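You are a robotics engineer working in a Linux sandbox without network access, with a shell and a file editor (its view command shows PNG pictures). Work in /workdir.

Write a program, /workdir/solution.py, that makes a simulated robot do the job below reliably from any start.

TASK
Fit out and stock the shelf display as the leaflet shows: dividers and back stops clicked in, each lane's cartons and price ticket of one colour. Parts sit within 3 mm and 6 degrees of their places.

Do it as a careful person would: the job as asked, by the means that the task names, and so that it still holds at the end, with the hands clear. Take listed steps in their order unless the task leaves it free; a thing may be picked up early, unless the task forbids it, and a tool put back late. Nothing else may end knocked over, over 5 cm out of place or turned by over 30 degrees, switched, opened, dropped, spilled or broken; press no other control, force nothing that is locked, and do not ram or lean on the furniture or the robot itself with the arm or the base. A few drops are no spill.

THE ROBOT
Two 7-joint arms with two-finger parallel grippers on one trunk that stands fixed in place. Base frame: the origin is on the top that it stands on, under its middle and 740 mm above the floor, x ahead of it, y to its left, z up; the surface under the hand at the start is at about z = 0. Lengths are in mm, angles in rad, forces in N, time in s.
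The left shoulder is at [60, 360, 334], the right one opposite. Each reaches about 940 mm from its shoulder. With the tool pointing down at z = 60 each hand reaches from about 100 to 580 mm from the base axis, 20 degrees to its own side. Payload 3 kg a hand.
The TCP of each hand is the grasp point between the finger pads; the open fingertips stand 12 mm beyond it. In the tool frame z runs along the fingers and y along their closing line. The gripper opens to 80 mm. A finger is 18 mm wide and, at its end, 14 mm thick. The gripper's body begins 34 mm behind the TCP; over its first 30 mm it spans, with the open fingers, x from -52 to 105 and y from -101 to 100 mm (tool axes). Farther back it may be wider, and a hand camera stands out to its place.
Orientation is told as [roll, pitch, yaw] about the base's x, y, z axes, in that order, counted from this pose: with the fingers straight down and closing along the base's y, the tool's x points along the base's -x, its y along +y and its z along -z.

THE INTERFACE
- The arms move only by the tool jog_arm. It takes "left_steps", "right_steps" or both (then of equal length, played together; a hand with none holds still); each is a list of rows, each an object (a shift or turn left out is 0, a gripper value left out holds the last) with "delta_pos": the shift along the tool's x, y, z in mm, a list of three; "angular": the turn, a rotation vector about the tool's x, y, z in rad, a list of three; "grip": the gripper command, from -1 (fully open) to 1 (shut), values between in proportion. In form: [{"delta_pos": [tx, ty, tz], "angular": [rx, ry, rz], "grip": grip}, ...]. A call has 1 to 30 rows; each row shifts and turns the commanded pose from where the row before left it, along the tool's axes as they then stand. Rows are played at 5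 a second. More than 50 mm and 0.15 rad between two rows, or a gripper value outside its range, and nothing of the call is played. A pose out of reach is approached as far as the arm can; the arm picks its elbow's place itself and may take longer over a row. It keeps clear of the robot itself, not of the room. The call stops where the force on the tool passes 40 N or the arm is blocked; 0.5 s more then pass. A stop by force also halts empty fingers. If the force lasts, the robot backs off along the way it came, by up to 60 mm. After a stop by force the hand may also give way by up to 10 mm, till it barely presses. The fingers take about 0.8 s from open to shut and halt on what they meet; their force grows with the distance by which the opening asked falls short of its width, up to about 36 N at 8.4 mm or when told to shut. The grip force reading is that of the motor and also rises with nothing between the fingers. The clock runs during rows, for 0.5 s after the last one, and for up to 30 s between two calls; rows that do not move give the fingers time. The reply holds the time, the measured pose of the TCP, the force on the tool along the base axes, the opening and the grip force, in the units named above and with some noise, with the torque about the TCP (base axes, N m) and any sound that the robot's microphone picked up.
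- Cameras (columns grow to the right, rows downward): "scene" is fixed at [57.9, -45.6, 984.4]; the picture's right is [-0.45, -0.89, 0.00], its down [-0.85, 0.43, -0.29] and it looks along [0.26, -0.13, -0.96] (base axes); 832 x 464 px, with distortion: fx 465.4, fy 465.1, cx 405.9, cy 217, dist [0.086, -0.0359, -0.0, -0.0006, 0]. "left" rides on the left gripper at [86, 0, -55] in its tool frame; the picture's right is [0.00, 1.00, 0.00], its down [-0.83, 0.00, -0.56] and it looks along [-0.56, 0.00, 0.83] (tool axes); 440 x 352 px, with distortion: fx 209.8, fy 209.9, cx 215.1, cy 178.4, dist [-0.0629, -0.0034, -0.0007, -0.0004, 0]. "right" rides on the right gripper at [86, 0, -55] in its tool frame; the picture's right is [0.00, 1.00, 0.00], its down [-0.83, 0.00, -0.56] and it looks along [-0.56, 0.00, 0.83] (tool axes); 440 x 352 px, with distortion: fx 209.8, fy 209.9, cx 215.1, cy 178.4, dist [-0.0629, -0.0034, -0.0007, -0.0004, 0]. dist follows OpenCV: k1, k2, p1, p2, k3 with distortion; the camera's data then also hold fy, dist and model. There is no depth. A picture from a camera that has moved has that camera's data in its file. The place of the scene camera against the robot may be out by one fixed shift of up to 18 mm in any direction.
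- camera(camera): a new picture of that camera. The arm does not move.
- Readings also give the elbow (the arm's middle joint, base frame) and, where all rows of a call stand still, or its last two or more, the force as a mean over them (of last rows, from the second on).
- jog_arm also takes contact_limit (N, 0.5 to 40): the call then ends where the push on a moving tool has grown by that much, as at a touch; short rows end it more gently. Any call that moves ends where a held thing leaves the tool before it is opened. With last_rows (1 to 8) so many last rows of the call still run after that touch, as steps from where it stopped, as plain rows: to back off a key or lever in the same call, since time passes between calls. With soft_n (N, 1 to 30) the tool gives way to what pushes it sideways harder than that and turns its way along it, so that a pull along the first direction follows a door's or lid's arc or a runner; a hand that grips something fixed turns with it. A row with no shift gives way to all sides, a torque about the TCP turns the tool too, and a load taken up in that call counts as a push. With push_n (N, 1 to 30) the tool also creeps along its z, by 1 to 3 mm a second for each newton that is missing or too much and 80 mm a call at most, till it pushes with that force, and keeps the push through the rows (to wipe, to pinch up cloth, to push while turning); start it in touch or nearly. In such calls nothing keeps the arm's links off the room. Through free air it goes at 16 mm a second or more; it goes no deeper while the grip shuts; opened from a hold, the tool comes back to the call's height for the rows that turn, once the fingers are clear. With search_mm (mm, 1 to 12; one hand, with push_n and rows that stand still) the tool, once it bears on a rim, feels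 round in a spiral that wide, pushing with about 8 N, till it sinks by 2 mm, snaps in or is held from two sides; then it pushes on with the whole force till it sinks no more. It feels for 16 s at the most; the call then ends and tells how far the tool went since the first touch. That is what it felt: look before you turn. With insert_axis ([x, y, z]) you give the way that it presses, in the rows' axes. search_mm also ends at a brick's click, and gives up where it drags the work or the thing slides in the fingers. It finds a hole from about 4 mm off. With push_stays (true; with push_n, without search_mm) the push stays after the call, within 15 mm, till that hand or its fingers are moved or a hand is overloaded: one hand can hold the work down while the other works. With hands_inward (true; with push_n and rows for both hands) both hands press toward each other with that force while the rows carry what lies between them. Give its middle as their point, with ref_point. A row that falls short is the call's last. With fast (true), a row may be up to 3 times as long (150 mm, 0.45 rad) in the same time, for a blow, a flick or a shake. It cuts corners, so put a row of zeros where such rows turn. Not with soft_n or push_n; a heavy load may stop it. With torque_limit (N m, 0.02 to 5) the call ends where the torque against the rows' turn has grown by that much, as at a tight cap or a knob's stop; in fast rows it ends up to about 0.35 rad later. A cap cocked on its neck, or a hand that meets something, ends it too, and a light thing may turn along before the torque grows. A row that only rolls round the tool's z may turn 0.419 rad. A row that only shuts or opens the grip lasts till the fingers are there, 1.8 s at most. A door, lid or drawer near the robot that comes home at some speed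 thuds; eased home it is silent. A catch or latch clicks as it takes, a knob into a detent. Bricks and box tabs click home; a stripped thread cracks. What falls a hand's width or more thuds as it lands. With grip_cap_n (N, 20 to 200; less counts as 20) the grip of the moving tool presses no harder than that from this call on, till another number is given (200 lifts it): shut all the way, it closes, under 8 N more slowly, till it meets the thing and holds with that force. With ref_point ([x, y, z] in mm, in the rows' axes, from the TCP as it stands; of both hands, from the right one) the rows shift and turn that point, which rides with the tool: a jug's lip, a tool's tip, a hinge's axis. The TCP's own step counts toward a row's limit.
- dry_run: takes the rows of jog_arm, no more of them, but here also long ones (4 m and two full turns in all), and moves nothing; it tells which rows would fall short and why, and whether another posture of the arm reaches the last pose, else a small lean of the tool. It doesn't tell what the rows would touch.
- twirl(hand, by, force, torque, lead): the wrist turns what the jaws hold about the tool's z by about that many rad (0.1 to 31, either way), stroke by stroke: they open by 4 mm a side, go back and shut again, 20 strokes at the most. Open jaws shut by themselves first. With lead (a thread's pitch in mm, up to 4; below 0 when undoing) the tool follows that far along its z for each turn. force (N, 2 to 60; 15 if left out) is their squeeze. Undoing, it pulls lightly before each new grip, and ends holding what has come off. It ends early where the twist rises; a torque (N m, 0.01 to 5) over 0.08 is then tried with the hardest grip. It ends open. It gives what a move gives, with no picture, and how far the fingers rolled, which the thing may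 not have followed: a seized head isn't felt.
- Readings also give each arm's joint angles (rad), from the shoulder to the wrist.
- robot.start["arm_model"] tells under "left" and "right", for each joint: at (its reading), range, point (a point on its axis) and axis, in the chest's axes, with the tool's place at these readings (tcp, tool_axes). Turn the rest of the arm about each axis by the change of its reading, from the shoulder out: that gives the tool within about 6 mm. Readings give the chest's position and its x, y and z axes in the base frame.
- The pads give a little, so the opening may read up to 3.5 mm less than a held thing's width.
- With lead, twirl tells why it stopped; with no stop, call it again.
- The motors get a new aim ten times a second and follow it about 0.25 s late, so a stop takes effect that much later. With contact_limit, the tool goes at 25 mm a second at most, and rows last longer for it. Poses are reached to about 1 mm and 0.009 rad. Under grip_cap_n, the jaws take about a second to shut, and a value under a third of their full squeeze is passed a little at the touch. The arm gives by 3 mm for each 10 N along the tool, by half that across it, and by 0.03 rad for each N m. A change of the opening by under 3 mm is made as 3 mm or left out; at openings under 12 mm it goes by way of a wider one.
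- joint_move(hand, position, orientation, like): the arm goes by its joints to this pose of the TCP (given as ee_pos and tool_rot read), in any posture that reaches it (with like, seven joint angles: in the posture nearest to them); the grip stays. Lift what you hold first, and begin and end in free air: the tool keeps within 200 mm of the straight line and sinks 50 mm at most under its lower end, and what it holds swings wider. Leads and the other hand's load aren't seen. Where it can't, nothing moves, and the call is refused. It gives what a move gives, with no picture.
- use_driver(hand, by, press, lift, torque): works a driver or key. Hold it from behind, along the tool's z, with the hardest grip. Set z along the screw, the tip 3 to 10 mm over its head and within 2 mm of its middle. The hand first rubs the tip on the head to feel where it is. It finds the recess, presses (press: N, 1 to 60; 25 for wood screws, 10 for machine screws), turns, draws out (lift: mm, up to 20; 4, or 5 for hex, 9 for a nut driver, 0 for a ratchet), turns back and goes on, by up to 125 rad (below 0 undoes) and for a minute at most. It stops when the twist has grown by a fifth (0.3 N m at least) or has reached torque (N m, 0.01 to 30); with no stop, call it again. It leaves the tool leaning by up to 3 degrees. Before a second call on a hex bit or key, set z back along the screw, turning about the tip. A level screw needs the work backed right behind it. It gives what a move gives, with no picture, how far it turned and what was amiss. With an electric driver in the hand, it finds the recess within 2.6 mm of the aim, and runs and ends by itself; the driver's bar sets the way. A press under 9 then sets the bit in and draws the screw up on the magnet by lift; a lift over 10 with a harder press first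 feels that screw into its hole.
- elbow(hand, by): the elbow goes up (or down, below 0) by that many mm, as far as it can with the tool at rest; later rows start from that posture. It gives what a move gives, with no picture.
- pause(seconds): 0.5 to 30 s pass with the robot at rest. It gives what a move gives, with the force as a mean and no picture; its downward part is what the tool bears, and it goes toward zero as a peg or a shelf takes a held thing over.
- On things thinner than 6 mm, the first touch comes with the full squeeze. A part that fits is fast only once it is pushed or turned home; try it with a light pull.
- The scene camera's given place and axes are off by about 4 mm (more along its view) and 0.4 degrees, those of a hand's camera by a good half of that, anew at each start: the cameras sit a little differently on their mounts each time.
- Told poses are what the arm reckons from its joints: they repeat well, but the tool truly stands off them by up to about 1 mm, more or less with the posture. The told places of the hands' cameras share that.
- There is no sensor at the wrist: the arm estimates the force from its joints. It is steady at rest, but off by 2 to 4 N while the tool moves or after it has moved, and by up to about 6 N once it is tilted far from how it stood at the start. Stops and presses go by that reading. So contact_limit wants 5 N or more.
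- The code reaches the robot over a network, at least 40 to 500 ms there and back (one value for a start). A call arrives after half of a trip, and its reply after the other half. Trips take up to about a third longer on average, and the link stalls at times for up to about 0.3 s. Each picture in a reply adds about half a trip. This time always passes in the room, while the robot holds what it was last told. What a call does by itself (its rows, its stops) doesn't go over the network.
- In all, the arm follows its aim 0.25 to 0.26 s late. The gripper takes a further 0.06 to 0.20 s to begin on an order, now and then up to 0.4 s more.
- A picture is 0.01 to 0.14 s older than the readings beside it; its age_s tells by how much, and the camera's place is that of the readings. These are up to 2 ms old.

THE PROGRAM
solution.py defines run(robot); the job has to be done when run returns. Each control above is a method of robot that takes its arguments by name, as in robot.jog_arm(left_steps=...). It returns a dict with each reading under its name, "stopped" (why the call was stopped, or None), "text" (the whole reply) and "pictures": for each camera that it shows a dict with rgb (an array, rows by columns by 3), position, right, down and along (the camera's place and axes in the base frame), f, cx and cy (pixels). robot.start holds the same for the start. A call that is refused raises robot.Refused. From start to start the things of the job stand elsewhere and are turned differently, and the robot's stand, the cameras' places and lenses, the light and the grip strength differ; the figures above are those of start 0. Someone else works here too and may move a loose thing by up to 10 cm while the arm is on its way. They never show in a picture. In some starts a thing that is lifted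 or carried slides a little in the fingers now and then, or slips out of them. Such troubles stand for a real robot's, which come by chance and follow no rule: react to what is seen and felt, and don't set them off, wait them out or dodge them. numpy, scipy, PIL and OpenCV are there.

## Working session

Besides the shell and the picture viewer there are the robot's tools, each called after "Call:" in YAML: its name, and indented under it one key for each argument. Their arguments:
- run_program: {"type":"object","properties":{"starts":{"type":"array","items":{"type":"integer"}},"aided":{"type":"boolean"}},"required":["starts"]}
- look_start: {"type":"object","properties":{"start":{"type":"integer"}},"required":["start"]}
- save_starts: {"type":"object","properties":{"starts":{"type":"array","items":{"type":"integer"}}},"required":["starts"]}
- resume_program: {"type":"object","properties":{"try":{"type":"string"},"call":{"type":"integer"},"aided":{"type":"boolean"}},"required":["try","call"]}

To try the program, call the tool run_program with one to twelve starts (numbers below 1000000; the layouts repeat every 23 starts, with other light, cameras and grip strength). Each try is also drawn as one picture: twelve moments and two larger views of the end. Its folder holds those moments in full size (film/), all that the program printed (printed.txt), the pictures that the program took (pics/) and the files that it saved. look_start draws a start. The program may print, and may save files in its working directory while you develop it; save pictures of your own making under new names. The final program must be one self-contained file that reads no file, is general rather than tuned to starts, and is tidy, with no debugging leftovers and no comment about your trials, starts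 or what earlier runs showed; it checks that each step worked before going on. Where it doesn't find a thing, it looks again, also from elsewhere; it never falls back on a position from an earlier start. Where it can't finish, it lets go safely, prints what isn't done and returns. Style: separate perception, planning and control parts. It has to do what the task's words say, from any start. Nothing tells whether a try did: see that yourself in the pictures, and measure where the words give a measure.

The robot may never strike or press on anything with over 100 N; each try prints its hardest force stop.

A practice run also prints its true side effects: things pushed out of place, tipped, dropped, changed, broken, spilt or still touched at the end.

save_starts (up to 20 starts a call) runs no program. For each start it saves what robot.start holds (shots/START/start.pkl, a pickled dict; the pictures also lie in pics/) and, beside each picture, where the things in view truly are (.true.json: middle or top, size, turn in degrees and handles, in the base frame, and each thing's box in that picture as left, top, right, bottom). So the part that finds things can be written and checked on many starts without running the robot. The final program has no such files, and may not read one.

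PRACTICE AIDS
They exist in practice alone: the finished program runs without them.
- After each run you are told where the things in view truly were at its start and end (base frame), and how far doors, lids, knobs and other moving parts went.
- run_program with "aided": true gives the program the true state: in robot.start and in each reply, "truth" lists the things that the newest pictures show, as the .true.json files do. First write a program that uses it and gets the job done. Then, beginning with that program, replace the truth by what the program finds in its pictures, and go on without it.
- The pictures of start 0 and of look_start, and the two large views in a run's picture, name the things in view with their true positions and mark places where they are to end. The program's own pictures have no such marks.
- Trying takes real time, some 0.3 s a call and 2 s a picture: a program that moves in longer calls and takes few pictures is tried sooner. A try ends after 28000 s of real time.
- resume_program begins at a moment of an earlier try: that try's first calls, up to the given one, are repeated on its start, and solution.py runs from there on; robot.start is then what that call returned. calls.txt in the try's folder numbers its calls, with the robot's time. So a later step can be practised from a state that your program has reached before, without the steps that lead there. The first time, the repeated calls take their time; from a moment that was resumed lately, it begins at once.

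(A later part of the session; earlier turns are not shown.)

```bash
cd /workdir && cat > /tmp/a.py <<'E'
exec(open('/workdir/dev/mcdrop.py').read())
for n,k in ((2,0),(8,1),(3,1),(7,0)):
    W,p,seat=sample(n,STOP,np.random.default_rng(100*n+k)); W=W.without([q for q in W.parts if q.is_loose() and q is not p])
    print('tray',apply(inverse(W.boards[TRAY]),p.middle()).round()); why(W,p,grasps=GRASPS[STOP]+rough_grasps(p),top=2)
for n,k in ((12,6),(16,1),(7,9),(19,1),(19,3),(19,8)):
    W,p,seat=sample(n,CARTON,np.random.default_rng(100*n+k)); W=W.without([q for q in W.parts if q.is_loose() and q is not p])
    why(W,p,grasps=touches(p),top=1); print(bool(raking(W,p)))
E
OMP_NUM_THREADS=1 python3 /tmp/a.py | cut -c1-200 | sed 's/  */ /g'
```

```text
tray [ 4. -19. 11.]
[ 233.6 -361.5 25.7 -179.6 120. ] {'l:arm-': 86, 'r:hand-': 347, 'l:noik-': 310, 'r:arm-': 123, 'l:hand-': 74}
 -9 r w58.0 tip[ 0. -11. 29.] z[0. 1. 0.] x[1. 0.] palm room/things/foot [ 9. -7. 23.] fing -8.3 arm 5 (L4 box2 5) q[-0.7 0.6 -0.2 2.8 -2.1 -0.5 -2. ] False
 -9 r w58.0 tip[ 7. -11. 29.] z[0. 1. 0.] x[1. 0.] palm room/things/foot [ 9. -4. 18.] fing -8.3 arm 7 (L4 box2 7) q[-0.7 0.6 -0.3 2.8 -2.1 -0.5 -2.1] False
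tray [-134. 69. 3.]
[ 301.4 -375.2 17.7 88.9 120. ] {'l:noik-': 182, 'r:hand-': 268, 'l:hand-': 134, 'r:arm-': 108, 'l:arm-': 154, 'r:noik-': 94}
 -9 l w36.0 tip[ 0. -13. 6.] z[0. 0.87 0.5 ] x[-1. 0.] palm room/things/foot [30. 15. 19.] fing -7.5 arm 58 (L4 box4 85) q[ 0.7 1.5 1.1 1. -1.2 1.3 1.6] False
 -9 r w36.0 tip[ 0. -13. 6.] z[0. 0.87 0.5 ] x[-1. 0.] palm room/things/foot [30. 15. 19.] fing -7.5 arm 74 (L6 box47 103) q[-0.2 0.3 0.3 2.7 2.6 -0.2 -2.5] False
tray [-31. -19. 26.]
[ 181.4 -255.1 26. -41.8 90. ] {'l:noik-': 28, 'r:hand-': 73, 'l:hand-': 66, 'l:arm-': 86, 'r:noik-': 38, 'r:arm-': 69}
 -7 l w6 tip[-6. 7. 3.] z[1. 0. 0.] x[0.7 0.7] palm room/things/foot [30. 30. 10.] fing -6.0 arm 17 (L5 box50 101) q[ 1.2 0.7 0.2 1.9 -0.2 0.6 -0.8] False
 -7 r w6 tip[-6. 7. 3.] z[1. 0. 0.] x[0.7 0.7] palm room/things/foot [30. 30. 10.] fing -6.0 arm 60 (L6 box30 118) q[ 0.6 0.2 -0.2 2.9 -2.5 -0. -1.1] False
tray [-193. 38. 25.]
[ 270.9 -186.5 25. 114.7 90. ] {'l:noik-': 26, 'r:hand-': 164, 'l:hand-': 138, 'l:arm-': 16, 'r:noik-': 8, 'r:arm-': 8}
 -5 l w34.0 tip[7. 0. 6.] z[-0.77 0. -0.64] x[ 0.3 -0.7] palm room/things/foot [ 9. -0. 49.] fing -4.4 arm 75 (L6 box45 75) q[ 0.8 1.1 0.5 1.2 -0.4 1.6 -2.9] False
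 -5 r w34.0 tip[7. 0. 6.] z[-0.77 0. -0.64] x[ 0.3 -0.7] palm room/things/foot [ 9. -0. 49.] fing -4.4 arm 75 (L6 box45 75) q[ 0.2 0.2 0.1 2.9 1.4 0.7 -3. ] False
[ 126.5 -463.5 17. -1.1 90. ] {'l:noik-': 52, 'r:arm-': 42, 'r:hand-': 4, 'r:noik-': 14, 'l:arm-': 8}
 -23 r w0.0 tip[ 0. 23. 42.] z[-0.72 -0.7 0.01] x[-0.7 0. ] palm room/things/foot [-21. 30. -10.] fing 30.0 arm 18 (L6 box2 18) q[ 1.4 1.5 -1. 2.9 1.3 1.5 -1.4] False
False
[ 147.1 -514.6 25. 91.4 90. ] {'l:noik-': 42, 'r:noik-': 29, 'r:arm-': 29, 'r:hand-': 2, 'l:arm-': 18}
 -2 r w0.0 tip[-31. -0. 42.] z[0.7 0.72 0.02] x[ 0.7 -0. ] palm room/things/foot [16. 30. 0.] fing 21.1 arm 55 (L6 box2 55) q[ 1.6 1.5 -1.1 2.9 1.2 1.6 1.9] False
False
[ 38.5 -213. 17. 63.9 90. ] {'l:arm-': 48, 'r:noik-': 30, 'r:arm-': 15, 'l:hand-': 8, 'r:hand-': 11, 'l:ACC': 3, 'r:ACC': 3, 'l:arm': 1, 'r:arm': 1}
 103 l w0.0 tip[ 0. 23. 42.] z[-0.72 -0.7 -0.05] x[0.3 0.6] palm room/things/foot [ 5. 30. 22.] fing 13.6 arm 54 (L6 box62 75) q[ 0.6 0.9 0.9 1.9 2.6 -0. -3.6] 2.7
False
[ 55.8 -507.5 25. 46.7 90. ] {'l:noik-': 38, 'r:noik-': 32, 'r:arm-': 20, 'l:arm-': 18, 'l:noik': 4, 'r:arm': 4, 'r:hand-': 4}
 -10 r w0.0 tip[-31. 0. 42.] z[ 0.7 0.7 -0.16] x[-0.6 0.3] palm room/things/foot [30. 30. -8.] fing -0.9 arm 31 (L6 box2 61) q[ 1.3 1.6 -1.1 2.9 1.3 1.8 -1.3] False
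False
[ 99. -476.1 25. -69.2 90. ] {'l:noik-': 42, 'r:arm-': 21, 'r:noik-': 16, 'r:hand-': 11, 'l:noik': 12, 'r:arm': 6, 'l:arm-': 6, 'r:noway': 2, 'r:noik': 2, 'r:ACC': 2}
 115 r w0.0 tip[-31. 0. 42.] z[ 0.7 -0.45 -0.56] x[ 0.6 -0.3] palm room/things/foot [21. 30. 30.] fing 44.4 arm 23 (L6 box2 23) q[ 0.5 0.3 -1.2 2.9 0.1 0.9 -3.6] 2.8
False
[ 53.1 -530.9 17. -178.3 90. ] {'l:noik-': 40, 'r:noik-': 27, 'r:arm-': 23, 'r:hand-': 6, 'l:arm-': 16, 'l:noik': 4, 'r:arm': 4}
 -21 r w0.0 tip[ 0. 23. 42.] z[-0.63 -0.7 0.34] x[-0.6 -0.3] palm room/things/foot [ 5. 83. -16.] fing 8.0 arm -13 (L5 box2 -13) q[-0.6 0.5 -1.2 3. 1. 1.2 -3.5] False
False
```

```bash
cd /workdir && python3 - <<'E'
exec(open('dev/sub.py').read())
sub('g_grasps.py',
'''    """Grasps of no width, in which the shut fingers bear on the middle of a part's top."""
    points = apply(part.pose, part.kind.skin[0])
    top = points[points[:, 2] > points[:, 2].max() - 1]
    spot = top[np.linalg.norm(top - top.mean(0), axis=1).argmin()]
    return [Grasp(inverse(part.pose) @ pose(spot + 9 * np.sin(abs(lean)) * Z, rot_z(yaw) @ rot_y(lean) @ TOOL_DOWN)
                  @ pose(-FINGER_REACH * Z), 0.0, 0.0, abs(lean), False)
            for yaw in np.arange(12) * np.pi / 6 for lean in both_ways(0, 0.4, 0.8)]
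''','''    """Grasps of no width, in which the shut fingers bear on a part's top: on its middle, or toward one of its ends."""
    points, found = apply(part.pose, part.kind.skin[0]), []
    top = points[points[:, 2] > points[:, 2].max() - 1]
    length = part.pose[:3, part.kind.size.argmax()] * part.kind.size.max()
    for share, yaw, lean in itertools.product(both_ways(0, 0.3), np.arange(12) * np.pi / 6, both_ways(0, 0.45, 0.9)):
        spot = top[np.linalg.norm(top - top.mean(0) - share * length, axis=1).argmin()]
        tips = pose(spot + 9 * np.sin(abs(lean)) * Z, rot_z(yaw) @ rot_y(lean) @ TOOL_DOWN)
        found.append(Grasp(inverse(part.pose) @ tips @ pose(-FINGER_REACH * Z), 0, 0, abs(lean) + 4 * abs(share), False))
    return found
''')
sub('g_tasks.py',
'''        spot = [part.middle()]
        if carry := carry_away(place, part, spot) or clearing_carry(place, part, spot, carry_away) or raking(place, part):
            return carry
''','''        for plan in (functools.partial(carry_away, points=[part.middle()]), raking):
            if carry := plan(place, part) or clearing_carry(place, part, [part.middle()], plan):
                return carry
''',
'''    around, lifted, ends = place.room()[1:] + place.things([part]) + FOOT_ROOM, shifted(part.pose, Z), []
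''','''    around, lifted, ends = place.room()[1:] + place.things([part]) + FOOT_ROOM + BRINK, shifted(part.pose, Z), []
''',
'''STOCK = ''','''BRINK = Boxes.spanning((-1000, BENCH_FRONT + 40, -2500, 2500, 0, 100))
STOCK = ''')
s=open('src/g_tasks.py').read()
s=s.replace("BRINK = Boxes.spanning((-1000, BENCH_FRONT + 40, -2500, 2500, 0, 100))\n","").replace("# The room that the palm needs","BRINK = Boxes.spanning((-1000, BENCH_FRONT + 40, -2500, 2500, 0, 100))\n# The room that the palm needs")
open('src/g_tasks.py','w').write(s)
E
sed -i 's/c=raking(W,p);/c=rescue(W,[seat]);/' dev/mcrake.py; sed -i "s/c and (c.take.hand,/c and (c.take.grasp.width,c.take.hand,/" dev/mcrake.py
export OMP_NUM_THREADS=1; (timeout 550 python3 dev/mcrake.py 0 > /tmp/r0.txt 2>&1 & sleep 2; timeout 550 python3 dev/mcrake.py 1 > /tmp/r1.txt 2>&1; wait); cat /tmp/r0.txt /tmp/r1.txt | sed 's/leaflet.*|//'
```

```text
2 3 carton [ 684. -408.   17.] -27.0  5s (0, 'right', 5.0, array([-83.,  34.]), 0.5)
2 0 back stop [ 234. -387.   11.] -179.6  3s (36, 'left', 2.0, array([186., 452.]), np.float64(0.3))
8 8 carton [ 107. -244.   17.] 90.6  5s (0, 'left', 6.1, array([34., 83.]), 0.9)
8 1 back stop [ 276. -375.    3.] 88.9  4s (50, 'right', 2.3, array([ 52., 384.]), np.float64(0.1))
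10 7 carton [  77. -517.   17.] -100.1  6s (0, 'right', 6.4, array([-23., -55.]), 0.9)
12 6 carton [ 126. -504.   17.] -1.1  1s None
16 1 carton [ 146. -475.   25.] 91.4  6s (0, 'right', 8.1, array([130.,   0.]), 0.9)
16 7 carton [ 257. -496.   25.] -16.0  3s (0, 'right', 6.6, array([-42.,  42.]), 0.9)
20 4 carton [ 445. -519.   17.] -174.7  3s (0, 'right', 4.5, array([  0., 130.]), 0)
20 8 carton [ 465. -478.   25.] 91.6  3s (0, 'right', 3.6, array([-34.,  83.]), 0)
3 2 carton [ 33. -96.  25.] 48.6  2s (0, 'left', 6.2, array([120., -50.]), 0.9)
3 4 carton [132.  -6.  17.] 19.5  1s (0, 'left', 3.1, array([-11., -28.]), 0.5)
3 7 carton [118.  18.  17.] 34.9  1s (0, 'left', 4.9, array([34., 83.]), 0.5)
3 1 back stop [ 203. -274.   26.] -41.8  1s (4, 'left', 3.4, array([-130.,  356.]), np.float64(0.1))
5 4 carton [ 663. -576.   17.] -34.5  2s (0, 'right', 4.1, array([-50., 120.]), 0.5)
5 7 carton [ 657. -421.   17.] 4.0  2s (0, 'right', 2.7, array([-60.,   0.]), 0)
5 0 back stop [ 256. -632.    3.] 125.8  21s (0, 'right', 8.5, array([ 0., 30.]), 0.5)
7 9 carton [  74. -231.   17.] 63.9  4s (0, 'left', 7.5, array([64., 64.]), 1.6)
7 0 back stop [ 283. -213.   25.] 114.7  3s (36, 'right', 4.2, array([235., 564.]), np.float64(0.8))
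11 4 carton [477.  -8.  17.] 176.2  2s (0, 'left', 2.6, array([-34., -83.]), 0)
11 7 carton [ 476. -215.   25.] 92.7  3s (0, 'left', 1.7, array([-21., -21.]), 0)
19 1 carton [  83. -478.   25.] 46.7  6s None
19 3 carton [ 113. -513.   25.] -69.2  3s None
19 4 carton [ 107. -511.   17.] -168.4  4s None
19 8 carton [  52. -491.   17.] -178.3  3s None
```

```bash
cd /workdir && python3 - <<'E'
exec(open('dev/sub.py').read())
sub('l_job.py','''        self.first_views = [self.rig.view(hand, robot.start["pictures"][hand]) for hand in HANDS]
''','',
'''        rig, place, views = self.rig, self.place, self.first_views
''','''        rig, place = self.rig, self.place
        views = [rig.view(hand, rig.robot.start["pictures"][hand]) for hand in HANDS]
''')
sub('dev/drop.py',"_J[0].first_views[0].rgb.sum()","_J[0].rig.robot.start['pictures']['left']['rgb'].sum()")
sub('dev/hook.py',"open %d'%(","open %d mem %d'%(","len(_LEFT))","len(_LEFT),__import__('resource').getrusage(0).ru_maxrss//1024)")
E
grep -l first_views dev/*.py; dev/build.sh; pgrep -fa python | cut -c1-120
```

```text
built
```

Call:
run_program:
  starts: [7,8,12,14,15,16,19,20,21,5]
  aided: true

```text
start 7: the program ran to its end; ended at 1994 s after 973 calls; force stops 0; side effects: none; picture: runs/032_start7/film.png
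truly, at the start (base frame, mm): display base middle [305.0, -140.0, 14.0], turned -90.0 degrees; front fence middle [250.0, -332.0, 27.0], turned -89.0 degrees; price ticket middle [204.0, -408.0, 23.0], turned -89.0 degrees; descaler carton middle [446.0, -533.0, 40.0], turned 143.0 degrees; descaler carton middle [506.0, -326.0, 40.0], turned 177.0 degrees; front fence middle [252.0, -407.0, 27.0], turned -89.0 degrees; price ticket middle [206.0, -483.0, 23.0], turned -89.0 degrees; drain cleaner carton middle [139.0, -162.0, 40.0], turned -104.0 degrees; drain cleaner carton middle [459.0, -457.0, 40.0], turned 71.0 degrees; front fence middle [254.0, -482.0, 27.0], turned -89.0 degrees; price ticket middle [202.0, -333.0, 23.0], turned -89.0 degrees; cistern block carton middle [393.0, -348.0, 40.0], turned 99.0 degrees; cistern block carton middle [477.0, -262.0, 40.0], turned 110.0 degrees; display header middle [381.0, 165.0, 71.0], turned -82.0 degrees; lane divider middle [218.0, 213.0, 33.0], turned -82.0 degrees; lane divider middle [224.0, 168.0, 33.0], turned -82.0 degrees
truly, at the end (base frame, mm): display base middle [305.0, -140.0, 14.0], turned -90.0 degrees; front fence middle [241.0, -74.0, 26.0], turned 90.0 degrees; price ticket middle [217.0, -73.0, 22.0], turned 90.0 degrees; descaler carton middle [265.0, -73.0, 47.0], turned -89.0 degrees; descaler carton middle [302.0, -73.0, 47.0], turned -90.0 degrees; front fence middle [241.0, -206.0, 26.0], turned 90.0 degrees; price ticket middle [217.0, -140.0, 22.0], turned 90.0 degrees; drain cleaner carton middle [264.0, -138.0, 47.0], turned 90.0 degrees; drain cleaner carton middle [303.0, -140.0, 47.0], turned -90.0 degrees; front fence middle [241.0, -139.0, 26.0], turned 90.0 degrees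; price ticket middle [217.0, -206.0, 22.0], turned 89.0 degrees; cistern block carton middle [265.0, -206.0, 47.0], turned -90.0 degrees; cistern block carton middle [303.0, -205.0, 47.0], turned -90.0 degrees; display header middle [391.0, -140.0, 70.0], turned -90.0 degrees; lane divider middle [305.0, -41.0, 32.0], turned -90.0 degrees; lane divider middle [305.0, -107.0, 32.0], turned -90.0 degrees
real 3022 cpu 658 sim 1994 calls 971 setbacks 4 open 1 mem 267

start 8: the program ran to its end; ended at 1940 s after 1002 calls; force stops 0; side effects: none; picture: runs/032_start8/film.png
truly, at the start (base frame, mm): display base middle [305.0, -240.0, 14.0], turned -90.0 degrees; front fence middle [211.0, -439.0, 27.0], turned -86.0 degrees; price ticket middle [168.0, -517.0, 23.0], turned -86.0 degrees; descaler carton middle [544.0, -505.0, 40.0], turned -124.0 degrees; descaler carton middle [590.0, -404.0, 40.0], turned -70.0 degrees; front fence middle [216.0, -514.0, 27.0], turned -86.0 degrees; price ticket middle [174.0, -592.0, 23.0], turned -86.0 degrees; drain cleaner carton middle [80.0, -203.0, 40.0], turned 99.0 degrees; drain cleaner carton middle [272.0, -666.0, 40.0], turned -3.0 degrees; front fence middle [222.0, -589.0, 27.0], turned -86.0 degrees; price ticket middle [163.0, -442.0, 23.0], turned -86.0 degrees; cistern block carton middle [393.0, -410.0, 40.0], turned -59.0 degrees; cistern block carton middle [472.0, -473.0, 40.0], turned -119.0 degrees; display header middle [369.0, 24.0, 71.0], turned -85.0 degrees; lane divider middle [209.0, 79.0, 33.0], turned -85.0 degrees; lane divider middle [213.0, 34.0, 33.0], turned -85.0 degrees
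truly, at the end (base frame, mm): display base middle [357.0, -209.0, 14.0], turned -86.0 degrees; front fence middle [293.0, -214.0, 26.0], turned -86.0 degrees; price ticket middle [265.0, -149.0, 22.0], turned 94.0 degrees; descaler carton middle [350.0, -143.0, 47.0], turned 94.0 degrees; descaler carton middle [314.0, -147.0, 47.0], turned -86.0 degrees; front fence middle [298.0, -280.0, 26.0], turned 94.0 degrees; price ticket middle [270.0, -215.0, 22.0], turned -86.0 degrees; drain cleaner carton middle [317.0, -212.0, 47.0], turned 94.0 degrees; drain cleaner carton middle [354.0, -209.0, 47.0], turned -86.0 degrees; front fence middle [289.0, -148.0, 26.0], turned 94.0 degrees; price ticket middle [274.0, -282.0, 22.0], turned 94.0 degrees; cistern block carton middle [323.0, -278.0, 47.0], turned 94.0 degrees; cistern block carton middle [360.0, -276.0, 47.0], turned 94.0 degrees; display header middle [443.0, -204.0, 70.0], turned -86.0 degrees; lane divider middle [359.0, -242.0, 32.0], turned -86.0 degrees; lane divider middle [350.0, -111.0, 32.0], turned -86.0 degrees
real 2663 cpu 406 sim 1940 calls 992 setbacks 4 open 0 mem 269

start 12: the program ran to its end; ended at 1030 s after 443 calls; force stops 0; side effects: none; picture: runs/032_start12/film.png
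truly, at the start (base frame, mm): display base middle [368.0, -45.0, 14.0], turned 78.0 degrees; front fence middle [263.0, -227.0, 27.0], turned -90.0 degrees; price ticket middle [215.0, -302.0, 23.0], turned -90.0 degrees; descaler carton middle [149.0, -443.0, 40.0], turned -49.0 degrees; descaler carton middle [574.0, -279.0, 40.0], turned -77.0 degrees; front fence middle [263.0, -302.0, 27.0], turned -90.0 degrees; price ticket middle [215.0, -377.0, 23.0], turned -90.0 degrees; drain cleaner carton middle [152.0, -82.0, 40.0], turned 5.0 degrees; drain cleaner carton middle [380.0, -461.0, 40.0], turned 39.0 degrees; front fence middle [263.0, -377.0, 27.0], turned -90.0 degrees; price ticket middle [215.0, -227.0, 23.0], turned -90.0 degrees; cistern block carton middle [409.0, -370.0, 40.0], turned 101.0 degrees; cistern block carton middle [464.0, -219.0, 40.0], turned -36.0 degrees; display header middle [453.0, 219.0, 71.0], turned -100.0 degrees; lane divider middle [312.0, 314.0, 33.0], turned -100.0 degrees; lane divider middle [304.0, 269.0, 33.0], turned -100.0 degrees
truly, at the end (base frame, mm): display base middle [349.0, -55.0, 16.0], turned -123.0 degrees; front fence middle [263.0, -227.0, 27.0], turned -90.0 degrees; price ticket middle [215.0, -302.0, 23.0], turned -90.0 degrees; descaler carton middle [149.0, -443.0, 40.0], turned -49.0 degrees; descaler carton middle [574.0, -279.0, 40.0], turned -77.0 degrees; front fence middle [263.0, -302.0, 27.0], turned -90.0 degrees; price ticket middle [215.0, -377.0, 23.0], turned -90.0 degrees; drain cleaner carton middle [152.0, -82.0, 40.0], turned 5.0 degrees; drain cleaner carton middle [380.0, -461.0, 40.0], turned 39.0 degrees; front fence middle [263.0, -377.0, 27.0], turned -90.0 degrees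; price ticket middle [215.0, -227.0, 23.0], turned -90.0 degrees; cistern block carton middle [409.0, -370.0, 40.0], turned 101.0 degrees; cistern block carton middle [464.0, -219.0, 40.0], turned -36.0 degrees; display header middle [453.0, 218.0, 71.0], turned -100.0 degrees; lane divider middle [403.0, 28.0, 32.0], turned -123.0 degrees; lane divider middle [367.0, -27.0, 34.0], turned -123.0 degrees
CAPPED
real 1740 cpu 267 sim 1029 calls 439 setbacks 15 open 0 mem 329

start 14: the program ran to its end; ended at 1471 s after 817 calls; force stops 0; side effects: none; picture: runs/032_start14/film.png
truly, at the start (base frame, mm): display base middle [248.0, -21.0, 14.0], turned 10.0 degrees; front fence middle [269.0, -220.0, 27.0], turned -91.0 degrees; price ticket middle [219.0, -294.0, 23.0], turned -91.0 degrees; descaler carton middle [388.0, -491.0, 40.0], turned 118.0 degrees; descaler carton middle [507.0, -308.0, 40.0], turned -78.0 degrees; front fence middle [267.0, -295.0, 27.0], turned -91.0 degrees; price ticket middle [217.0, -369.0, 23.0], turned -91.0 degrees; drain cleaner carton middle [417.0, 59.0, 40.0], turned -76.0 degrees; drain cleaner carton middle [522.0, -395.0, 40.0], turned -56.0 degrees; front fence middle [265.0, -370.0, 27.0], turned -91.0 degrees; price ticket middle [221.0, -219.0, 23.0], turned -91.0 degrees; cistern block carton middle [411.0, -278.0, 40.0], turned -118.0 degrees; cistern block carton middle [490.0, -219.0, 40.0], turned -84.0 degrees; display header middle [407.0, 286.0, 71.0], turned -74.0 degrees; lane divider middle [239.0, 311.0, 33.0], turned -74.0 degrees; lane divider middle [252.0, 266.0, 33.0], turned -74.0 degrees
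truly, at the end (base frame, mm): display base middle [277.0, -50.0, 14.0], turned 11.0 degrees; price ticket middle [228.0, -149.0, 22.0], turned -169.0 degrees; descaler carton middle [212.0, -65.0, 47.0], turned 11.0 degrees; descaler carton middle [219.0, -101.0, 47.0], turned -170.0 degrees; price ticket middle [293.0, -137.0, 22.0], turned -169.0 degrees; drain cleaner carton middle [277.0, -53.0, 47.0], turned -169.0 degrees; drain cleaner carton middle [284.0, -90.0, 47.0], turned 10.0 degrees; price ticket middle [358.0, -125.0, 22.0], turned 10.0 degrees; cistern block carton middle [342.0, -41.0, 47.0], turned -170.0 degrees; cistern block carton middle [349.0, -76.0, 47.0], turned -169.0 degrees; display header middle [261.0, 34.0, 70.0], turned 11.0 degrees; lane divider middle [244.0, -56.0, 32.0], turned 10.0 degrees; lane divider middle [374.0, -32.0, 32.0], turned 10.0 degrees; lane divider middle [309.0, -44.0, 32.0], turned 10.0 degrees; lane divider middle [179.0, -68.0, 32.0], turned 11.0 degrees; back stop middle [335.0, -5.0, 36.0], turned 11.0 degrees
real 2059 cpu 234 sim 1471 calls 816 setbacks 2 open 0 mem 268

start 15: the program ran to its end; ended at 2181 s after 1132 calls; force stops 0; side effects: none; picture: runs/032_start15/film.png
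truly, at the start (base frame, mm): display base middle [305.0, -340.0, 14.0], turned -90.0 degrees; front fence middle [197.0, -549.0, 27.0], turned -93.0 degrees; price ticket middle [145.0, -621.0, 23.0], turned -93.0 degrees; descaler carton middle [542.0, -755.0, 40.0], turned -2.0 degrees; descaler carton middle [447.0, -520.0, 40.0], turned -65.0 degrees; front fence middle [193.0, -624.0, 27.0], turned -93.0 degrees; price ticket middle [141.0, -696.0, 23.0], turned -93.0 degrees; drain cleaner carton middle [349.0, -543.0, 40.0], turned -106.0 degrees; drain cleaner carton middle [374.0, -797.0, 40.0], turned 95.0 degrees; front fence middle [188.0, -699.0, 27.0], turned -93.0 degrees; price ticket middle [149.0, -547.0, 23.0], turned -93.0 degrees; cistern block carton middle [460.0, -619.0, 40.0], turned -117.0 degrees; cistern block carton middle [464.0, -410.0, 40.0], turned 65.0 degrees; display header middle [322.0, -103.0, 71.0], turned -89.0 degrees; lane divider middle [166.0, -36.0, 33.0], turned -89.0 degrees; lane divider middle [167.0, -82.0, 33.0], turned -89.0 degrees
truly, at the end (base frame, mm): display base middle [368.0, -338.0, 14.0], turned -90.0 degrees; descaler carton middle [329.0, -273.0, 47.0], turned -90.0 degrees; descaler carton middle [366.0, -274.0, 47.0], turned 90.0 degrees; price ticket middle [280.0, -339.0, 22.0], turned -90.0 degrees; drain cleaner carton middle [328.0, -339.0, 47.0], turned -90.0 degrees; drain cleaner carton middle [365.0, -339.0, 47.0], turned -90.0 degrees; cistern block carton middle [364.0, -404.0, 47.0], turned 90.0 degrees; cistern block carton middle [329.0, -403.0, 47.0], turned -88.0 degrees; display header middle [456.0, -339.0, 70.0], turned -90.0 degrees; lane divider middle [368.0, -239.0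, 32.0], turned -90.0 degrees; lane divider middle [368.0, -305.0, 32.0], turned -90.0 degrees; lane divider middle [368.0, -371.0, 32.0], turned -90.0 degrees; lane divider middle [368.0, -437.0, 32.0], turned -90.0 degrees; back stop middle [402.0, -338.0, 36.0], turned -90.0 degrees; back stop middle [402.0, -272.0, 36.0], turned -90.0 degrees; back stop middle [402.0, -404.0, 36.0], turned -90.0 degrees
real 2929 cpu 438 sim 2180 calls 1122 setbacks 11 open 0 mem 301

start 16: the program ran to its end; ended at 1559 s after 863 calls; force stops 0; side effects: none; picture: runs/032_start16/film.png
truly, at the start (base frame, mm): display base middle [209.0, -35.0, 14.0], turned 163.0 degrees; front fence middle [248.0, -238.0, 27.0], turned -97.0 degrees; price ticket middle [192.0, -306.0, 23.0], turned -97.0 degrees; descaler carton middle [251.0, -488.0, 40.0], turned -155.0 degrees; descaler carton middle [554.0, -292.0, 40.0], turned -106.0 degrees; front fence middle [239.0, -312.0, 27.0], turned -97.0 degrees; price ticket middle [183.0, -381.0, 23.0], turned -97.0 degrees; drain cleaner carton middle [408.0, 0.0, 40.0], turned 122.0 degrees; drain cleaner carton middle [406.0, -398.0, 40.0], turned 11.0 degrees; front fence middle [230.0, -386.0, 27.0], turned -97.0 degrees; price ticket middle [201.0, -232.0, 23.0], turned -97.0 degrees; cistern block carton middle [421.0, -281.0, 40.0], turned 29.0 degrees; cistern block carton middle [404.0, -159.0, 40.0], turned -27.0 degrees; display header middle [399.0, 257.0, 71.0], turned -80.0 degrees; lane divider middle [234.0, 298.0, 33.0], turned -80.0 degrees; lane divider middle [242.0, 253.0, 33.0], turned -80.0 degrees
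truly, at the end (base frame, mm): display base middle [249.0, -53.0, 14.0], turned -178.0 degrees; front fence middle [312.0, 13.0, 26.0], turned -178.0 degrees; price ticket middle [312.0, 37.0, 22.0], turned 3.0 degrees; descaler carton middle [314.0, -12.0, 47.0], turned 3.0 degrees; descaler carton middle [314.0, -49.0, 47.0], turned 2.0 degrees; front fence middle [180.0, 8.0, 26.0], turned -178.0 degrees; price ticket middle [245.0, 35.0, 22.0], turned 2.0 degrees; drain cleaner carton middle [248.0, -15.0, 47.0], turned -178.0 degrees; drain cleaner carton middle [248.0, -50.0, 47.0], turned -178.0 degrees; front fence middle [246.0, 11.0, 26.0], turned 2.0 degrees; price ticket middle [179.0, 32.0, 22.0], turned 2.0 degrees; cistern block carton middle [183.0, -54.0, 47.0], turned -177.0 degrees; cistern block carton middle [181.0, -17.0, 47.0], turned 2.0 degrees; display header middle [252.0, -139.0, 70.0], turned -178.0 degrees; lane divider middle [348.0, -49.0, 32.0], turned -178.0 degrees; lane divider middle [282.0, -52.0, 32.0], turned -178.0 degrees
real 2179 cpu 245 sim 1559 calls 861 setbacks 0 open 0 mem 269

start 19: the program ran to its end; ended at 1969 s after 1010 calls; force stops 0; side effects: none; picture: runs/032_start19/film.png
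truly, at the start (base frame, mm): display base middle [305.0, -140.0, 14.0], turned -90.0 degrees; front fence middle [263.0, -327.0, 27.0], turned -90.0 degrees; price ticket middle [215.0, -402.0, 23.0], turned -90.0 degrees; descaler carton middle [100.0, -503.0, 40.0], turned -55.0 degrees; descaler carton middle [475.0, -331.0, 40.0], turned -62.0 degrees; front fence middle [263.0, -402.0, 27.0], turned -90.0 degrees; price ticket middle [215.0, -477.0, 23.0], turned -90.0 degrees; drain cleaner carton middle [129.0, -194.0, 40.0], turned -40.0 degrees; drain cleaner carton middle [458.0, -490.0, 40.0], turned -72.0 degrees; front fence middle [263.0, -477.0, 27.0], turned -90.0 degrees; price ticket middle [215.0, -327.0, 23.0], turned -90.0 degrees; cistern block carton middle [414.0, -342.0, 40.0], turned -90.0 degrees; cistern block carton middle [455.0, -114.0, 40.0], turned -22.0 degrees; display header middle [324.0, 100.0, 71.0], turned -109.0 degrees; lane divider middle [200.0, 215.0, 33.0], turned -109.0 degrees; lane divider middle [185.0, 172.0, 33.0], turned -109.0 degrees
truly, at the end (base frame, mm): display base middle [305.0, -140.0, 14.0], turned -90.0 degrees; front fence middle [240.0, -75.0, 26.0], turned 90.0 degrees; price ticket middle [216.0, -74.0, 22.0], turned 90.0 degrees; descaler carton middle [265.0, -75.0, 47.0], turned 90.0 degrees; descaler carton middle [302.0, -75.0, 47.0], turned 90.0 degrees; front fence middle [241.0, -206.0, 26.0], turned 90.0 degrees; price ticket middle [216.0, -141.0, 22.0], turned 91.0 degrees; drain cleaner carton middle [264.0, -140.0, 47.0], turned 89.0 degrees; drain cleaner carton middle [301.0, -141.0, 47.0], turned 90.0 degrees; front fence middle [241.0, -140.0, 26.0], turned 91.0 degrees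; price ticket middle [217.0, -207.0, 22.0], turned 90.0 degrees; cistern block carton middle [301.0, -207.0, 47.0], turned 90.0 degrees; cistern block carton middle [266.0, -208.0, 47.0], turned 91.0 degrees; display header middle [391.0, -140.0, 70.0], turned -90.0 degrees; lane divider middle [305.0, -41.0, 33.0], turned -90.0 degrees; lane divider middle [305.0, -107.0, 32.0], turned -90.0 degrees
real 2826 cpu 449 sim 1969 calls 1007 setbacks 5 open 0 mem 534

start 20: the program ran to its end; ended at 2002 s after 1061 calls; force stops 0; side effects: none; picture: runs/032_start20/film.png
truly, at the start (base frame, mm): display base middle [284.0, -405.0, 14.0], turned 179.0 degrees; front fence middle [205.0, -589.0, 27.0], turned -117.0 degrees; price ticket middle [128.0, -635.0, 23.0], turned -117.0 degrees; descaler carton middle [309.0, -880.0, 40.0], turned 73.0 degrees; descaler carton middle [573.0, -684.0, 40.0], turned -116.0 degrees; front fence middle [171.0, -656.0, 27.0], turned -117.0 degrees; price ticket middle [94.0, -702.0, 23.0], turned -117.0 degrees; drain cleaner carton middle [440.0, -489.0, 40.0], turned -86.0 degrees; drain cleaner carton middle [491.0, -822.0, 40.0], turned 114.0 degrees; front fence middle [137.0, -723.0, 27.0], turned -117.0 degrees; price ticket middle [162.0, -568.0, 23.0], turned -117.0 degrees; cistern block carton middle [447.0, -669.0, 40.0], turned -58.0 degrees; cistern block carton middle [399.0, -593.0, 40.0], turned 91.0 degrees; display header middle [355.0, -173.0, 71.0], turned -105.0 degrees; lane divider middle [223.0, -66.0, 33.0], turned -105.0 degrees; lane divider middle [211.0, -110.0, 33.0], turned -105.0 degrees
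truly, at the end (base frame, mm): display base middle [330.0, -447.0, 14.0], turned 172.0 degrees; front fence middle [339.0, -384.0, 26.0], turned -8.0 degrees; price ticket middle [408.0, -369.0, 22.0], turned -8.0 degrees; descaler carton middle [401.0, -418.0, 47.0], turned 171.0 degrees; descaler carton middle [395.0, -454.0, 47.0], turned -9.0 degrees; front fence middle [274.0, -374.0, 26.0], turned -8.0 degrees; price ticket middle [342.0, -360.0, 22.0], turned -9.0 degrees; drain cleaner carton middle [336.0, -408.0, 47.0], turned 172.0 degrees; drain cleaner carton middle [330.0, -444.0, 47.0], turned -8.0 degrees; front fence middle [404.0, -393.0, 26.0], turned 171.0 degrees; price ticket middle [278.0, -350.0, 22.0], turned -8.0 degrees; cistern block carton middle [265.0, -435.0, 47.0], turned -8.0 degrees; cistern block carton middle [271.0, -398.0, 47.0], turned -9.0 degrees; display header middle [317.0, -532.0, 70.0], turned 172.0 degrees; lane divider middle [427.0, -461.0, 32.0], turned 172.0 degrees; lane divider middle [362.0, -451.0, 32.0], turned 171.0 degrees
real 2629 cpu 294 sim 2002 calls 1055 setbacks 2 open 0 mem 269

start 21: the program ran to its end; ended at 2224 s after 1015 calls; force stops 0; side effects: none; picture: runs/032_start21/film.png
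truly, at the start (base frame, mm): display base middle [349.0, -158.0, 14.0], turned -93.0 degrees; front fence middle [263.0, -327.0, 27.0], turned -90.0 degrees; price ticket middle [215.0, -402.0, 23.0], turned -90.0 degrees; descaler carton middle [345.0, -570.0, 40.0], turned 169.0 degrees; descaler carton middle [480.0, -418.0, 40.0], turned -110.0 degrees; front fence middle [263.0, -402.0, 27.0], turned -90.0 degrees; price ticket middle [215.0, -477.0, 23.0], turned -90.0 degrees; drain cleaner carton middle [402.0, -325.0, 40.0], turned -87.0 degrees; drain cleaner carton middle [519.0, -506.0, 40.0], turned -55.0 degrees; front fence middle [263.0, -477.0, 27.0], turned -90.0 degrees; price ticket middle [215.0, -327.0, 23.0], turned -90.0 degrees; cistern block carton middle [406.0, -427.0, 40.0], turned -82.0 degrees; cistern block carton middle [505.0, -322.0, 40.0], turned -86.0 degrees; display header middle [324.0, 168.0, 71.0], turned -69.0 degrees; lane divider middle [154.0, 176.0, 33.0], turned -69.0 degrees; lane divider middle [171.0, 133.0, 33.0], turned -69.0 degrees
truly, at the end (base frame, mm): display base middle [348.0, -158.0, 14.0], turned -93.0 degrees; front fence middle [233.0, -262.0, 6.0], turned 166.0 degrees; price ticket middle [264.0, -88.0, 22.0], turned 87.0 degrees; descaler carton middle [351.0, -92.0, 47.0], turned 87.0 degrees; descaler carton middle [312.0, -90.0, 47.0], turned 87.0 degrees; front fence middle [280.0, -221.0, 26.0], turned 87.0 degrees; price ticket middle [260.0, -154.0, 22.0], turned 87.0 degrees; drain cleaner carton middle [309.0, -155.0, 47.0], turned 87.0 degrees; drain cleaner carton middle [346.0, -159.0, 47.0], turned 87.0 degrees; front fence middle [288.0, -88.0, 26.0], turned -93.0 degrees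; price ticket middle [256.0, -219.0, 22.0], turned 86.0 degrees; cistern block carton middle [305.0, -221.0, 47.0], turned -93.0 degrees; cistern block carton middle [343.0, -225.0, 47.0], turned 87.0 degrees; display header middle [434.0, -163.0, 70.0], turned -93.0 degrees; lane divider middle [342.0, -257.0, 32.0], turned -93.0 degrees; lane divider middle [354.0, -59.0, 32.0], turned -93.0 degrees
real 3187 cpu 665 sim 2224 calls 1011 setbacks 7 open 1 mem 576

start 5: the program ran to its end; ended at 2509 s after 1192 calls; force stops 0; side effects: none; picture: runs/032_start5/film.png
truly, at the start (base frame, mm): display base middle [219.0, -160.0, 14.0], turned 87.0 degrees; front fence middle [232.0, -359.0, 27.0], turned -91.0 degrees; price ticket middle [183.0, -433.0, 23.0], turned -91.0 degrees; descaler carton middle [402.0, -562.0, 40.0], turned -78.0 degrees; descaler carton middle [411.0, -482.0, 40.0], turned -90.0 degrees; front fence middle [231.0, -433.0, 27.0], turned -91.0 degrees; price ticket middle [182.0, -508.0, 23.0], turned -91.0 degrees; drain cleaner carton middle [458.0, -34.0, 40.0], turned -113.0 degrees; drain cleaner carton middle [593.0, -528.0, 40.0], turned 19.0 degrees; front fence middle [230.0, -508.0, 27.0], turned -91.0 degrees; price ticket middle [184.0, -358.0, 23.0], turned -91.0 degrees; cistern block carton middle [430.0, -302.0, 40.0], turned -116.0 degrees; cistern block carton middle [376.0, -8.0, 40.0], turned 27.0 degrees; display header middle [361.0, 165.0, 71.0], turned -86.0 degrees; lane divider middle [201.0, 222.0, 33.0], turned -86.0 degrees; lane divider middle [204.0, 176.0, 33.0], turned -86.0 degrees
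truly, at the end (base frame, mm): 
CAPPED
real 3244 cpu 554 sim 2509 calls 1182 setbacks 16 open 0 mem 267
```

```bash
cd /workdir; cat dev/sb.sh; for s in 7 8 12 14 15 19 20 21 5; do echo "== $s"; dev/sb.sh 32 $s 36 | cut -c1-120; done
```

```text
#!/bin/bash
# sb.sh RUN START [maxlines]
grep -E "SETBACK|CHANGED|FIND|DROP|SEARCH|HANDOVER|Not done" /workdir/runs/$(printf %03d $1)_start$2/trace.txt | sed -E 's/^ *([0-9]+) +[0-9.]+ +/\1 /; s/SETBACK (the )?/! /; s/CHANGED/=/; s/PRINT //; s/([0-9])\.[0-9]?([] ])/\1\2/g; s/ +/ /g; s/\[ /[/g; s/ \]/]/g; s/ -> .*HANDOVER.*/ HO/; s/ on the base.//' | sed "s, | true, T,; s, dyaw,,; s, tilt,,; s,; the commanded.*,," | grep -v "Not done" | awk '/slipped/ && d {d=0; next} {d=/DROP/; print}' | awk '{k=$0; sub(/^[0-9]+ /,"",k); if (k==p) n++; else {if(n) printf " x%d",n+1; n=0; printf "\n%s",$0}; p=k} END{print ""}' | head -${3:-40}
== 7

182 CARRY back stop [296 -316 25 -172 90] HO
249 ! back stop is not seen where it was
264 = back stop [94 -552 17 97 90] 
278 ! back stop is not seen where it was
297 = back stop [93 -551 17 96 90] 
297 SEARCH []
316 ! back stop is not seen where it was
329 = back stop [93 -551 17 96 90] 
329 SEARCH []
361 ! something has moved
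523 = fence [240 -147 12 -90 14] unseated T [0 0 -0] 0 15/15
958 SEARCH []
== 8

89 ! divider slipped out of the fingers
98 = divider [219 -10 8 -85 0] T [-10 89 0] -0 0/0
294 CARRY back stop [420 -651 17 -45 90] HO
453 ! fence needs another grasp
686 ! left arm does not reach a posture
701 ! orange carton slipped out of the fingers
717 = orange carton [80 -199 0 100 0] T [-1 -0 0] -0 0/0
== 12

220 ! back stop did not go home
225 ! base is not seen where it was
238 FIND base None m0.20 n194
238 = divider [345 -141 7 77 0] lost 
238 = divider [359 -77 7 77 0] lost T [27 107 92] -18 56/0
238 = divider [373 -12 7 77 0] lost T [31 74 37] -17 56/0
238 = divider [387 51 7 77 0] lost T [17 10 37] -17 56/0
238 = back stop [319 -102 7 77 0] lost 
258 FIND base [350 -53 0 -123 0] m0.16 n224
258 = divider [332 -82 10 -123 1] T [36 54 -1] 0 1/2
258 = divider [368 -25 7 -123 0] T [0 -1 2] 0 1/0
258 = divider [404 29 7 -122 0] T [0 -1 0] -0 1/0
258 = back stop [415 -17 7 -122 0] 
264 ! left hand was stopped on its way down
277 = divider [336 -164 23 -38 78] 
284 ! left hand was stopped on its way down
296 = divider [334 -166 28 39 98] 
303 ! left hand was stopped on its way down
314 ! back stop needs another way down
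321 ! back stop did not go home x4
356 ! back stop had to be let go
367 = back stop [482 58 0 -47 0] 
384 ! divider needs another way down x2
429 CARRY divider [334 -166 28 39 98] HO
432 ! divider needs another grasp
432 CARRY divider [335 -169 28 37 98] HO
439 ! divider needs another grasp
== 14

389 ! blue carton slipped out of the fingers
398 = green carton [401 -276 0 42 0] T [-0 -0 0] 1 0/0
398 = blue carton [482 -315 17 107 90] T [-1 -0 -0] 0 90/90
616 ! orange carton needs another way down
== 15

105 ! divider did not go home
709 ! right hand was stopped on its way down
709 ! green ticket slipped out of the fingers
728 = green ticket [280 -404 7 -89 0] T [-0 0 0] -1 0/0
744 ! green ticket slipped out of the fingers
763 = green ticket [283 -422 11 89 3] T [-0 -0 2] 0 0/3
827 ! right arm is too cramped to get down with the orange ticket x2
873 ! right arm finds no free way x2
876 ! right arm was stopped (right hand): the held thing left the tool
876 ! orange ticket slipped out of the fingers
910 SEARCH ['orange ticket']
921 = green carton [364 -408 9 -90 0] unseated T [1 3 -2] 0 0/0
921 = orange ticket [355 -590 1 58 90] T [-0 -0 0] 0 90/90
921 CARRY orange ticket [355 -590 1 58 90] HO
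984 = green carton [364 -403 9 -88 0] T [1 -1 -2] -2 0/0
1097 ! header is not seen to stand as it was put
== 19

234 ! back stop needs another grasp
251 ! fingers missed the back stop
271 = back stop [337 -268 19 -26 77] 
332 CARRY back stop [189 -6 17 -90 90] HO
699 ! something has moved x2
759 ! blue carton is not seen where it was
768 = blue carton [434 94 0 89 0] T [0 0 0] 0 0/0
== 20

220 ! something has moved
425 ! divider did not go home
== 21

227 ! back stop slipped out of the fingers
244 = back stop [325 -395 8 -89 0] 
335 ! fence slipped out of the fingers
431 ! fence did not go home
448 SEARCH ['fence']
460 = fence [231 -277 3 -13 72] T [-1 0 -0] 0 71/72
476 ! fence is not seen where it was x3
533 = fence [229 -280 6 -13 89] T [-0 -0 -0] -0 88/89
533 SEARCH []
550 = green ticket [215 -327 4 -90 1] T [-0 0 3] 1 0/1
882 ! orange ticket slipped out of the fingers
893 = orange ticket [216 -473 5 -90 12] T [-1 -0 2] 0 14/13
982 SEARCH []
== 5

64 ! left arm was stopped (left hand): the held thing left the tool
64 ! divider slipped out of the fingers
73 = divider [221 -130 16 3 94] 
207 CARRY divider [511 -414 9 48 94] HO
220 ! fingers missed the divider
231 = divider [493 -413 3 -174 90] 
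255 CARRY divider [517 -424 3 -135 90] HO
315 ! back stop is not seen where it was
326 = back stop [267 -369 8 -86 0] 
358 CARRY back stop [306 -548 25 -140 90] HO
530 ! right arm was stopped (right hand): the held thing left the tool
530 ! fence slipped out of the fingers
542 = fence [501 -425 1 -49 90] T [1 0 0] 0 90/90
589 ! fingers missed the fence x2
630 ! fence needs another grasp
639 ! fence is not seen where it was
649 = fence [363 -147 2 87 69] T [1 -0 -0] 0 113/69
649 CARRY fence [363 -147 2 87 69] HO
737 CARRY fence [443 -165 1 45 90] HO
817 ! right arm was stopped (right hand): the held thing left the tool
817 ! blue carton slipped out of the fingers
825 = blue carton [446 -503 25 -128 90] T [0 0 -0] -41 90/90
908 ! left arm was stopped (left hand): the held thing left the tool
908 ! orange carton slipped out of the fingers
917 = orange carton [360 -193 17 -117 90] T [-0 -0 -0] -0 90/90
1170 ! right hand was stopped on its way down
1170 ! blue ticket slipped out of the fingers
1182 = blue ticket [300 -210 9 -90 80] 
```

```bash
cd /workdir && dev/tx.sh 32 12 196 226 | cut -c1-260; python3 dev/calls.py 32 12 215 224 | cut -c1-330
```

```text
 197 413.4 locate3 back stop [326.3 -301.8] [0.2 0.2 0 0 0 -0.9] m0.42 n198 t1.0 v1 
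 197 413.4 locate3 back stop [326.3 -301.8] [0.1 0.1 0 0 0 -0.7] m0.46 n400 t1.0 v2 
 201 419.6 shut 3.2 33.4 [-0.2 0.8 0.7] 
 211 437.6 held [1.4 0.3 1.7 0.3 0.6 0.2] [0.47, 0.51, 0.51, 0.38] 
 211 437.6 base [-0.2 0.5 -0.2 0 0 -0.2] m0.87 n1181
 213 443.5 held [0.2 0 0.2 0.1 0.3 -0.] [0.42, 0.47, 0.39, 0.33] 
 213 443.5 base [-0.1 -0 -0.3 0 0 -0.] m0.77 n773
 216 447.8 ins [0.3 -0.4 7.7] [0.2 1.5 1.5] 
 217 449.6 ins [-0.1 -0.3 3.7] [1.5 0.2 2.1] row 5 (left hand): touch 
 218 467.0 ins [-2.8 -2.2 1.8] [-6.1 0.1 10.2] {'push_n': 10, 'search_mm': 3} 
 219 469.8 ins [-2.7 -2.9 1.6] [-4 3.3 19.3] {'push_n': 18} 
 220 472.6 ins [-2.7 -3.4 1.5] [-2.6 5 27.2] {'push_n': 28} 
 220 472.6 SETBACK the back stop did not go home
 221 473.9 jog [364.6 23.5 63.4] [-2.6 -1.7 -6.8] ['heard: snap']
 222 477.3 RELEAVE [347.5 26.7 7 77.7 0.] left c2.0 w4 o18.0 tip[2 -15 43.] lean1 n2 h90 q[-0.7 1.1 1.6 2.4 -1.2 1.3 -3.3]
 225 479.9 held [-0.5 0.1 -0.4 -0.1 -0.1 0.1] [0.1, 0.18, 0.1, 0.09] 
 225 479.9 base None m0.08 n1151
 225 479.9 SETBACK the base is not seen where it was
 225 479.9 LOOK AGAIN [367 -45 0.] []
215 jog l [362.2  25.1  72.4] [1. 2. 2.] 3.2   
216 jog l [363.3  25.2  69.8] [0. 2. 2.] 3.2   
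217 jog l [363.1  24.9  65.8] [2. 0. 2.] 3.2  stopped in row 5 (left hand): touch 
218 jog l [364.4  21.8  63.9] [-6.  0. 10.] 3.4 {'push_': 10, 'searc': 3}  
219 jog l [365.1  21.8  63.7] [-4.  3. 19.] 3.5 {'push_': 18}  
220 jog l [365.6  21.7  63.6] [-3.  5. 27.] 3.5 {'push_': 28}  
221 jog l [364.6  23.5  63.4] [-3. -2. -7.] 3.2   
222 jog l [364.2  24.6 180.1] [  1.  -1. -17.] 3.4   
223 joi l [362.5  25.7 236.8] [  3.   1. -15.] 3.4   
224 joi l [362.3  25.3 177.6] [  1.   2. -15.] 3.4   
```

```bash
cd /workdir && cat > dev/touch.py <<'E'
import glob,re,sys,collections,numpy as np
rows=collections.defaultdict(list)
for r in sys.argv[1:]:
  for f in sorted(glob.glob(f'/workdir/runs/{int(r):03d}_*/trace.txt')):
    cur=None; name=None
    for l in open(f):
        m=re.search(r'CARRY (?:blue |green |orange )?([a-z\' ]+) \[',l)
        if m: name=m[1]+(' seat' if ' seat ' in l.split('->')[1] else ' rest')
        if re.match(r'\s*\d+\s+[\d.]+\s+ins ',l):
            if cur is None: cur=dict(f=f.split('/')[3].replace('_start','/')+':'+l.split()[0],t=None,ev=[],snap=False); rows[name].append(cur)
            e=[float(x) for x in re.search(r'ins \[(.*?)\]',l)[1].split()]
            if 'push_n' not in l: cur['t']=e[2]
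            else: cur['ev'].append(('S' if 'search_mm' in l else 'P')+re.search(r"push_n': (\d+)",l)[1]+('h' if 'two sides' in l else '')+str(e)+('!' if 'snap' in l else ''))
            cur['snap']|='snap' in l
        else: cur=None
for k,v in rows.items():
    if 'seat' not in k or 'carton' in k: continue
    h=collections.Counter(np.round(np.clip([c['t'] for c in v],-3,24)*2)/2)
    print(k,len(v),' '.join(f'{a:g}:{h[a]}' for a in sorted(h)))
    if k.split()[0] in('divider','back'):
        for c in v:
            if not c['snap'] or 'S' in ''.join(c['ev']): print('   ',c['f'],c['t'],' '.join(c['ev']).replace(', ',','))
E
python3 dev/touch.py 25 28 31 32 | cut -c1-220
```

```text
Traceback (most recent call last):
  File "/workdir/dev/touch.py", line 18, in <module>
    h=collections.Counter(np.round(np.clip([c['t'] for c in v],-3,24)*2)/2)
                                   ~~~~~~~^^^^^^^^^^^^^^^^^^^^^^^^^^^
TypeError: '>=' not supported between instances of 'NoneType' and 'int'
```

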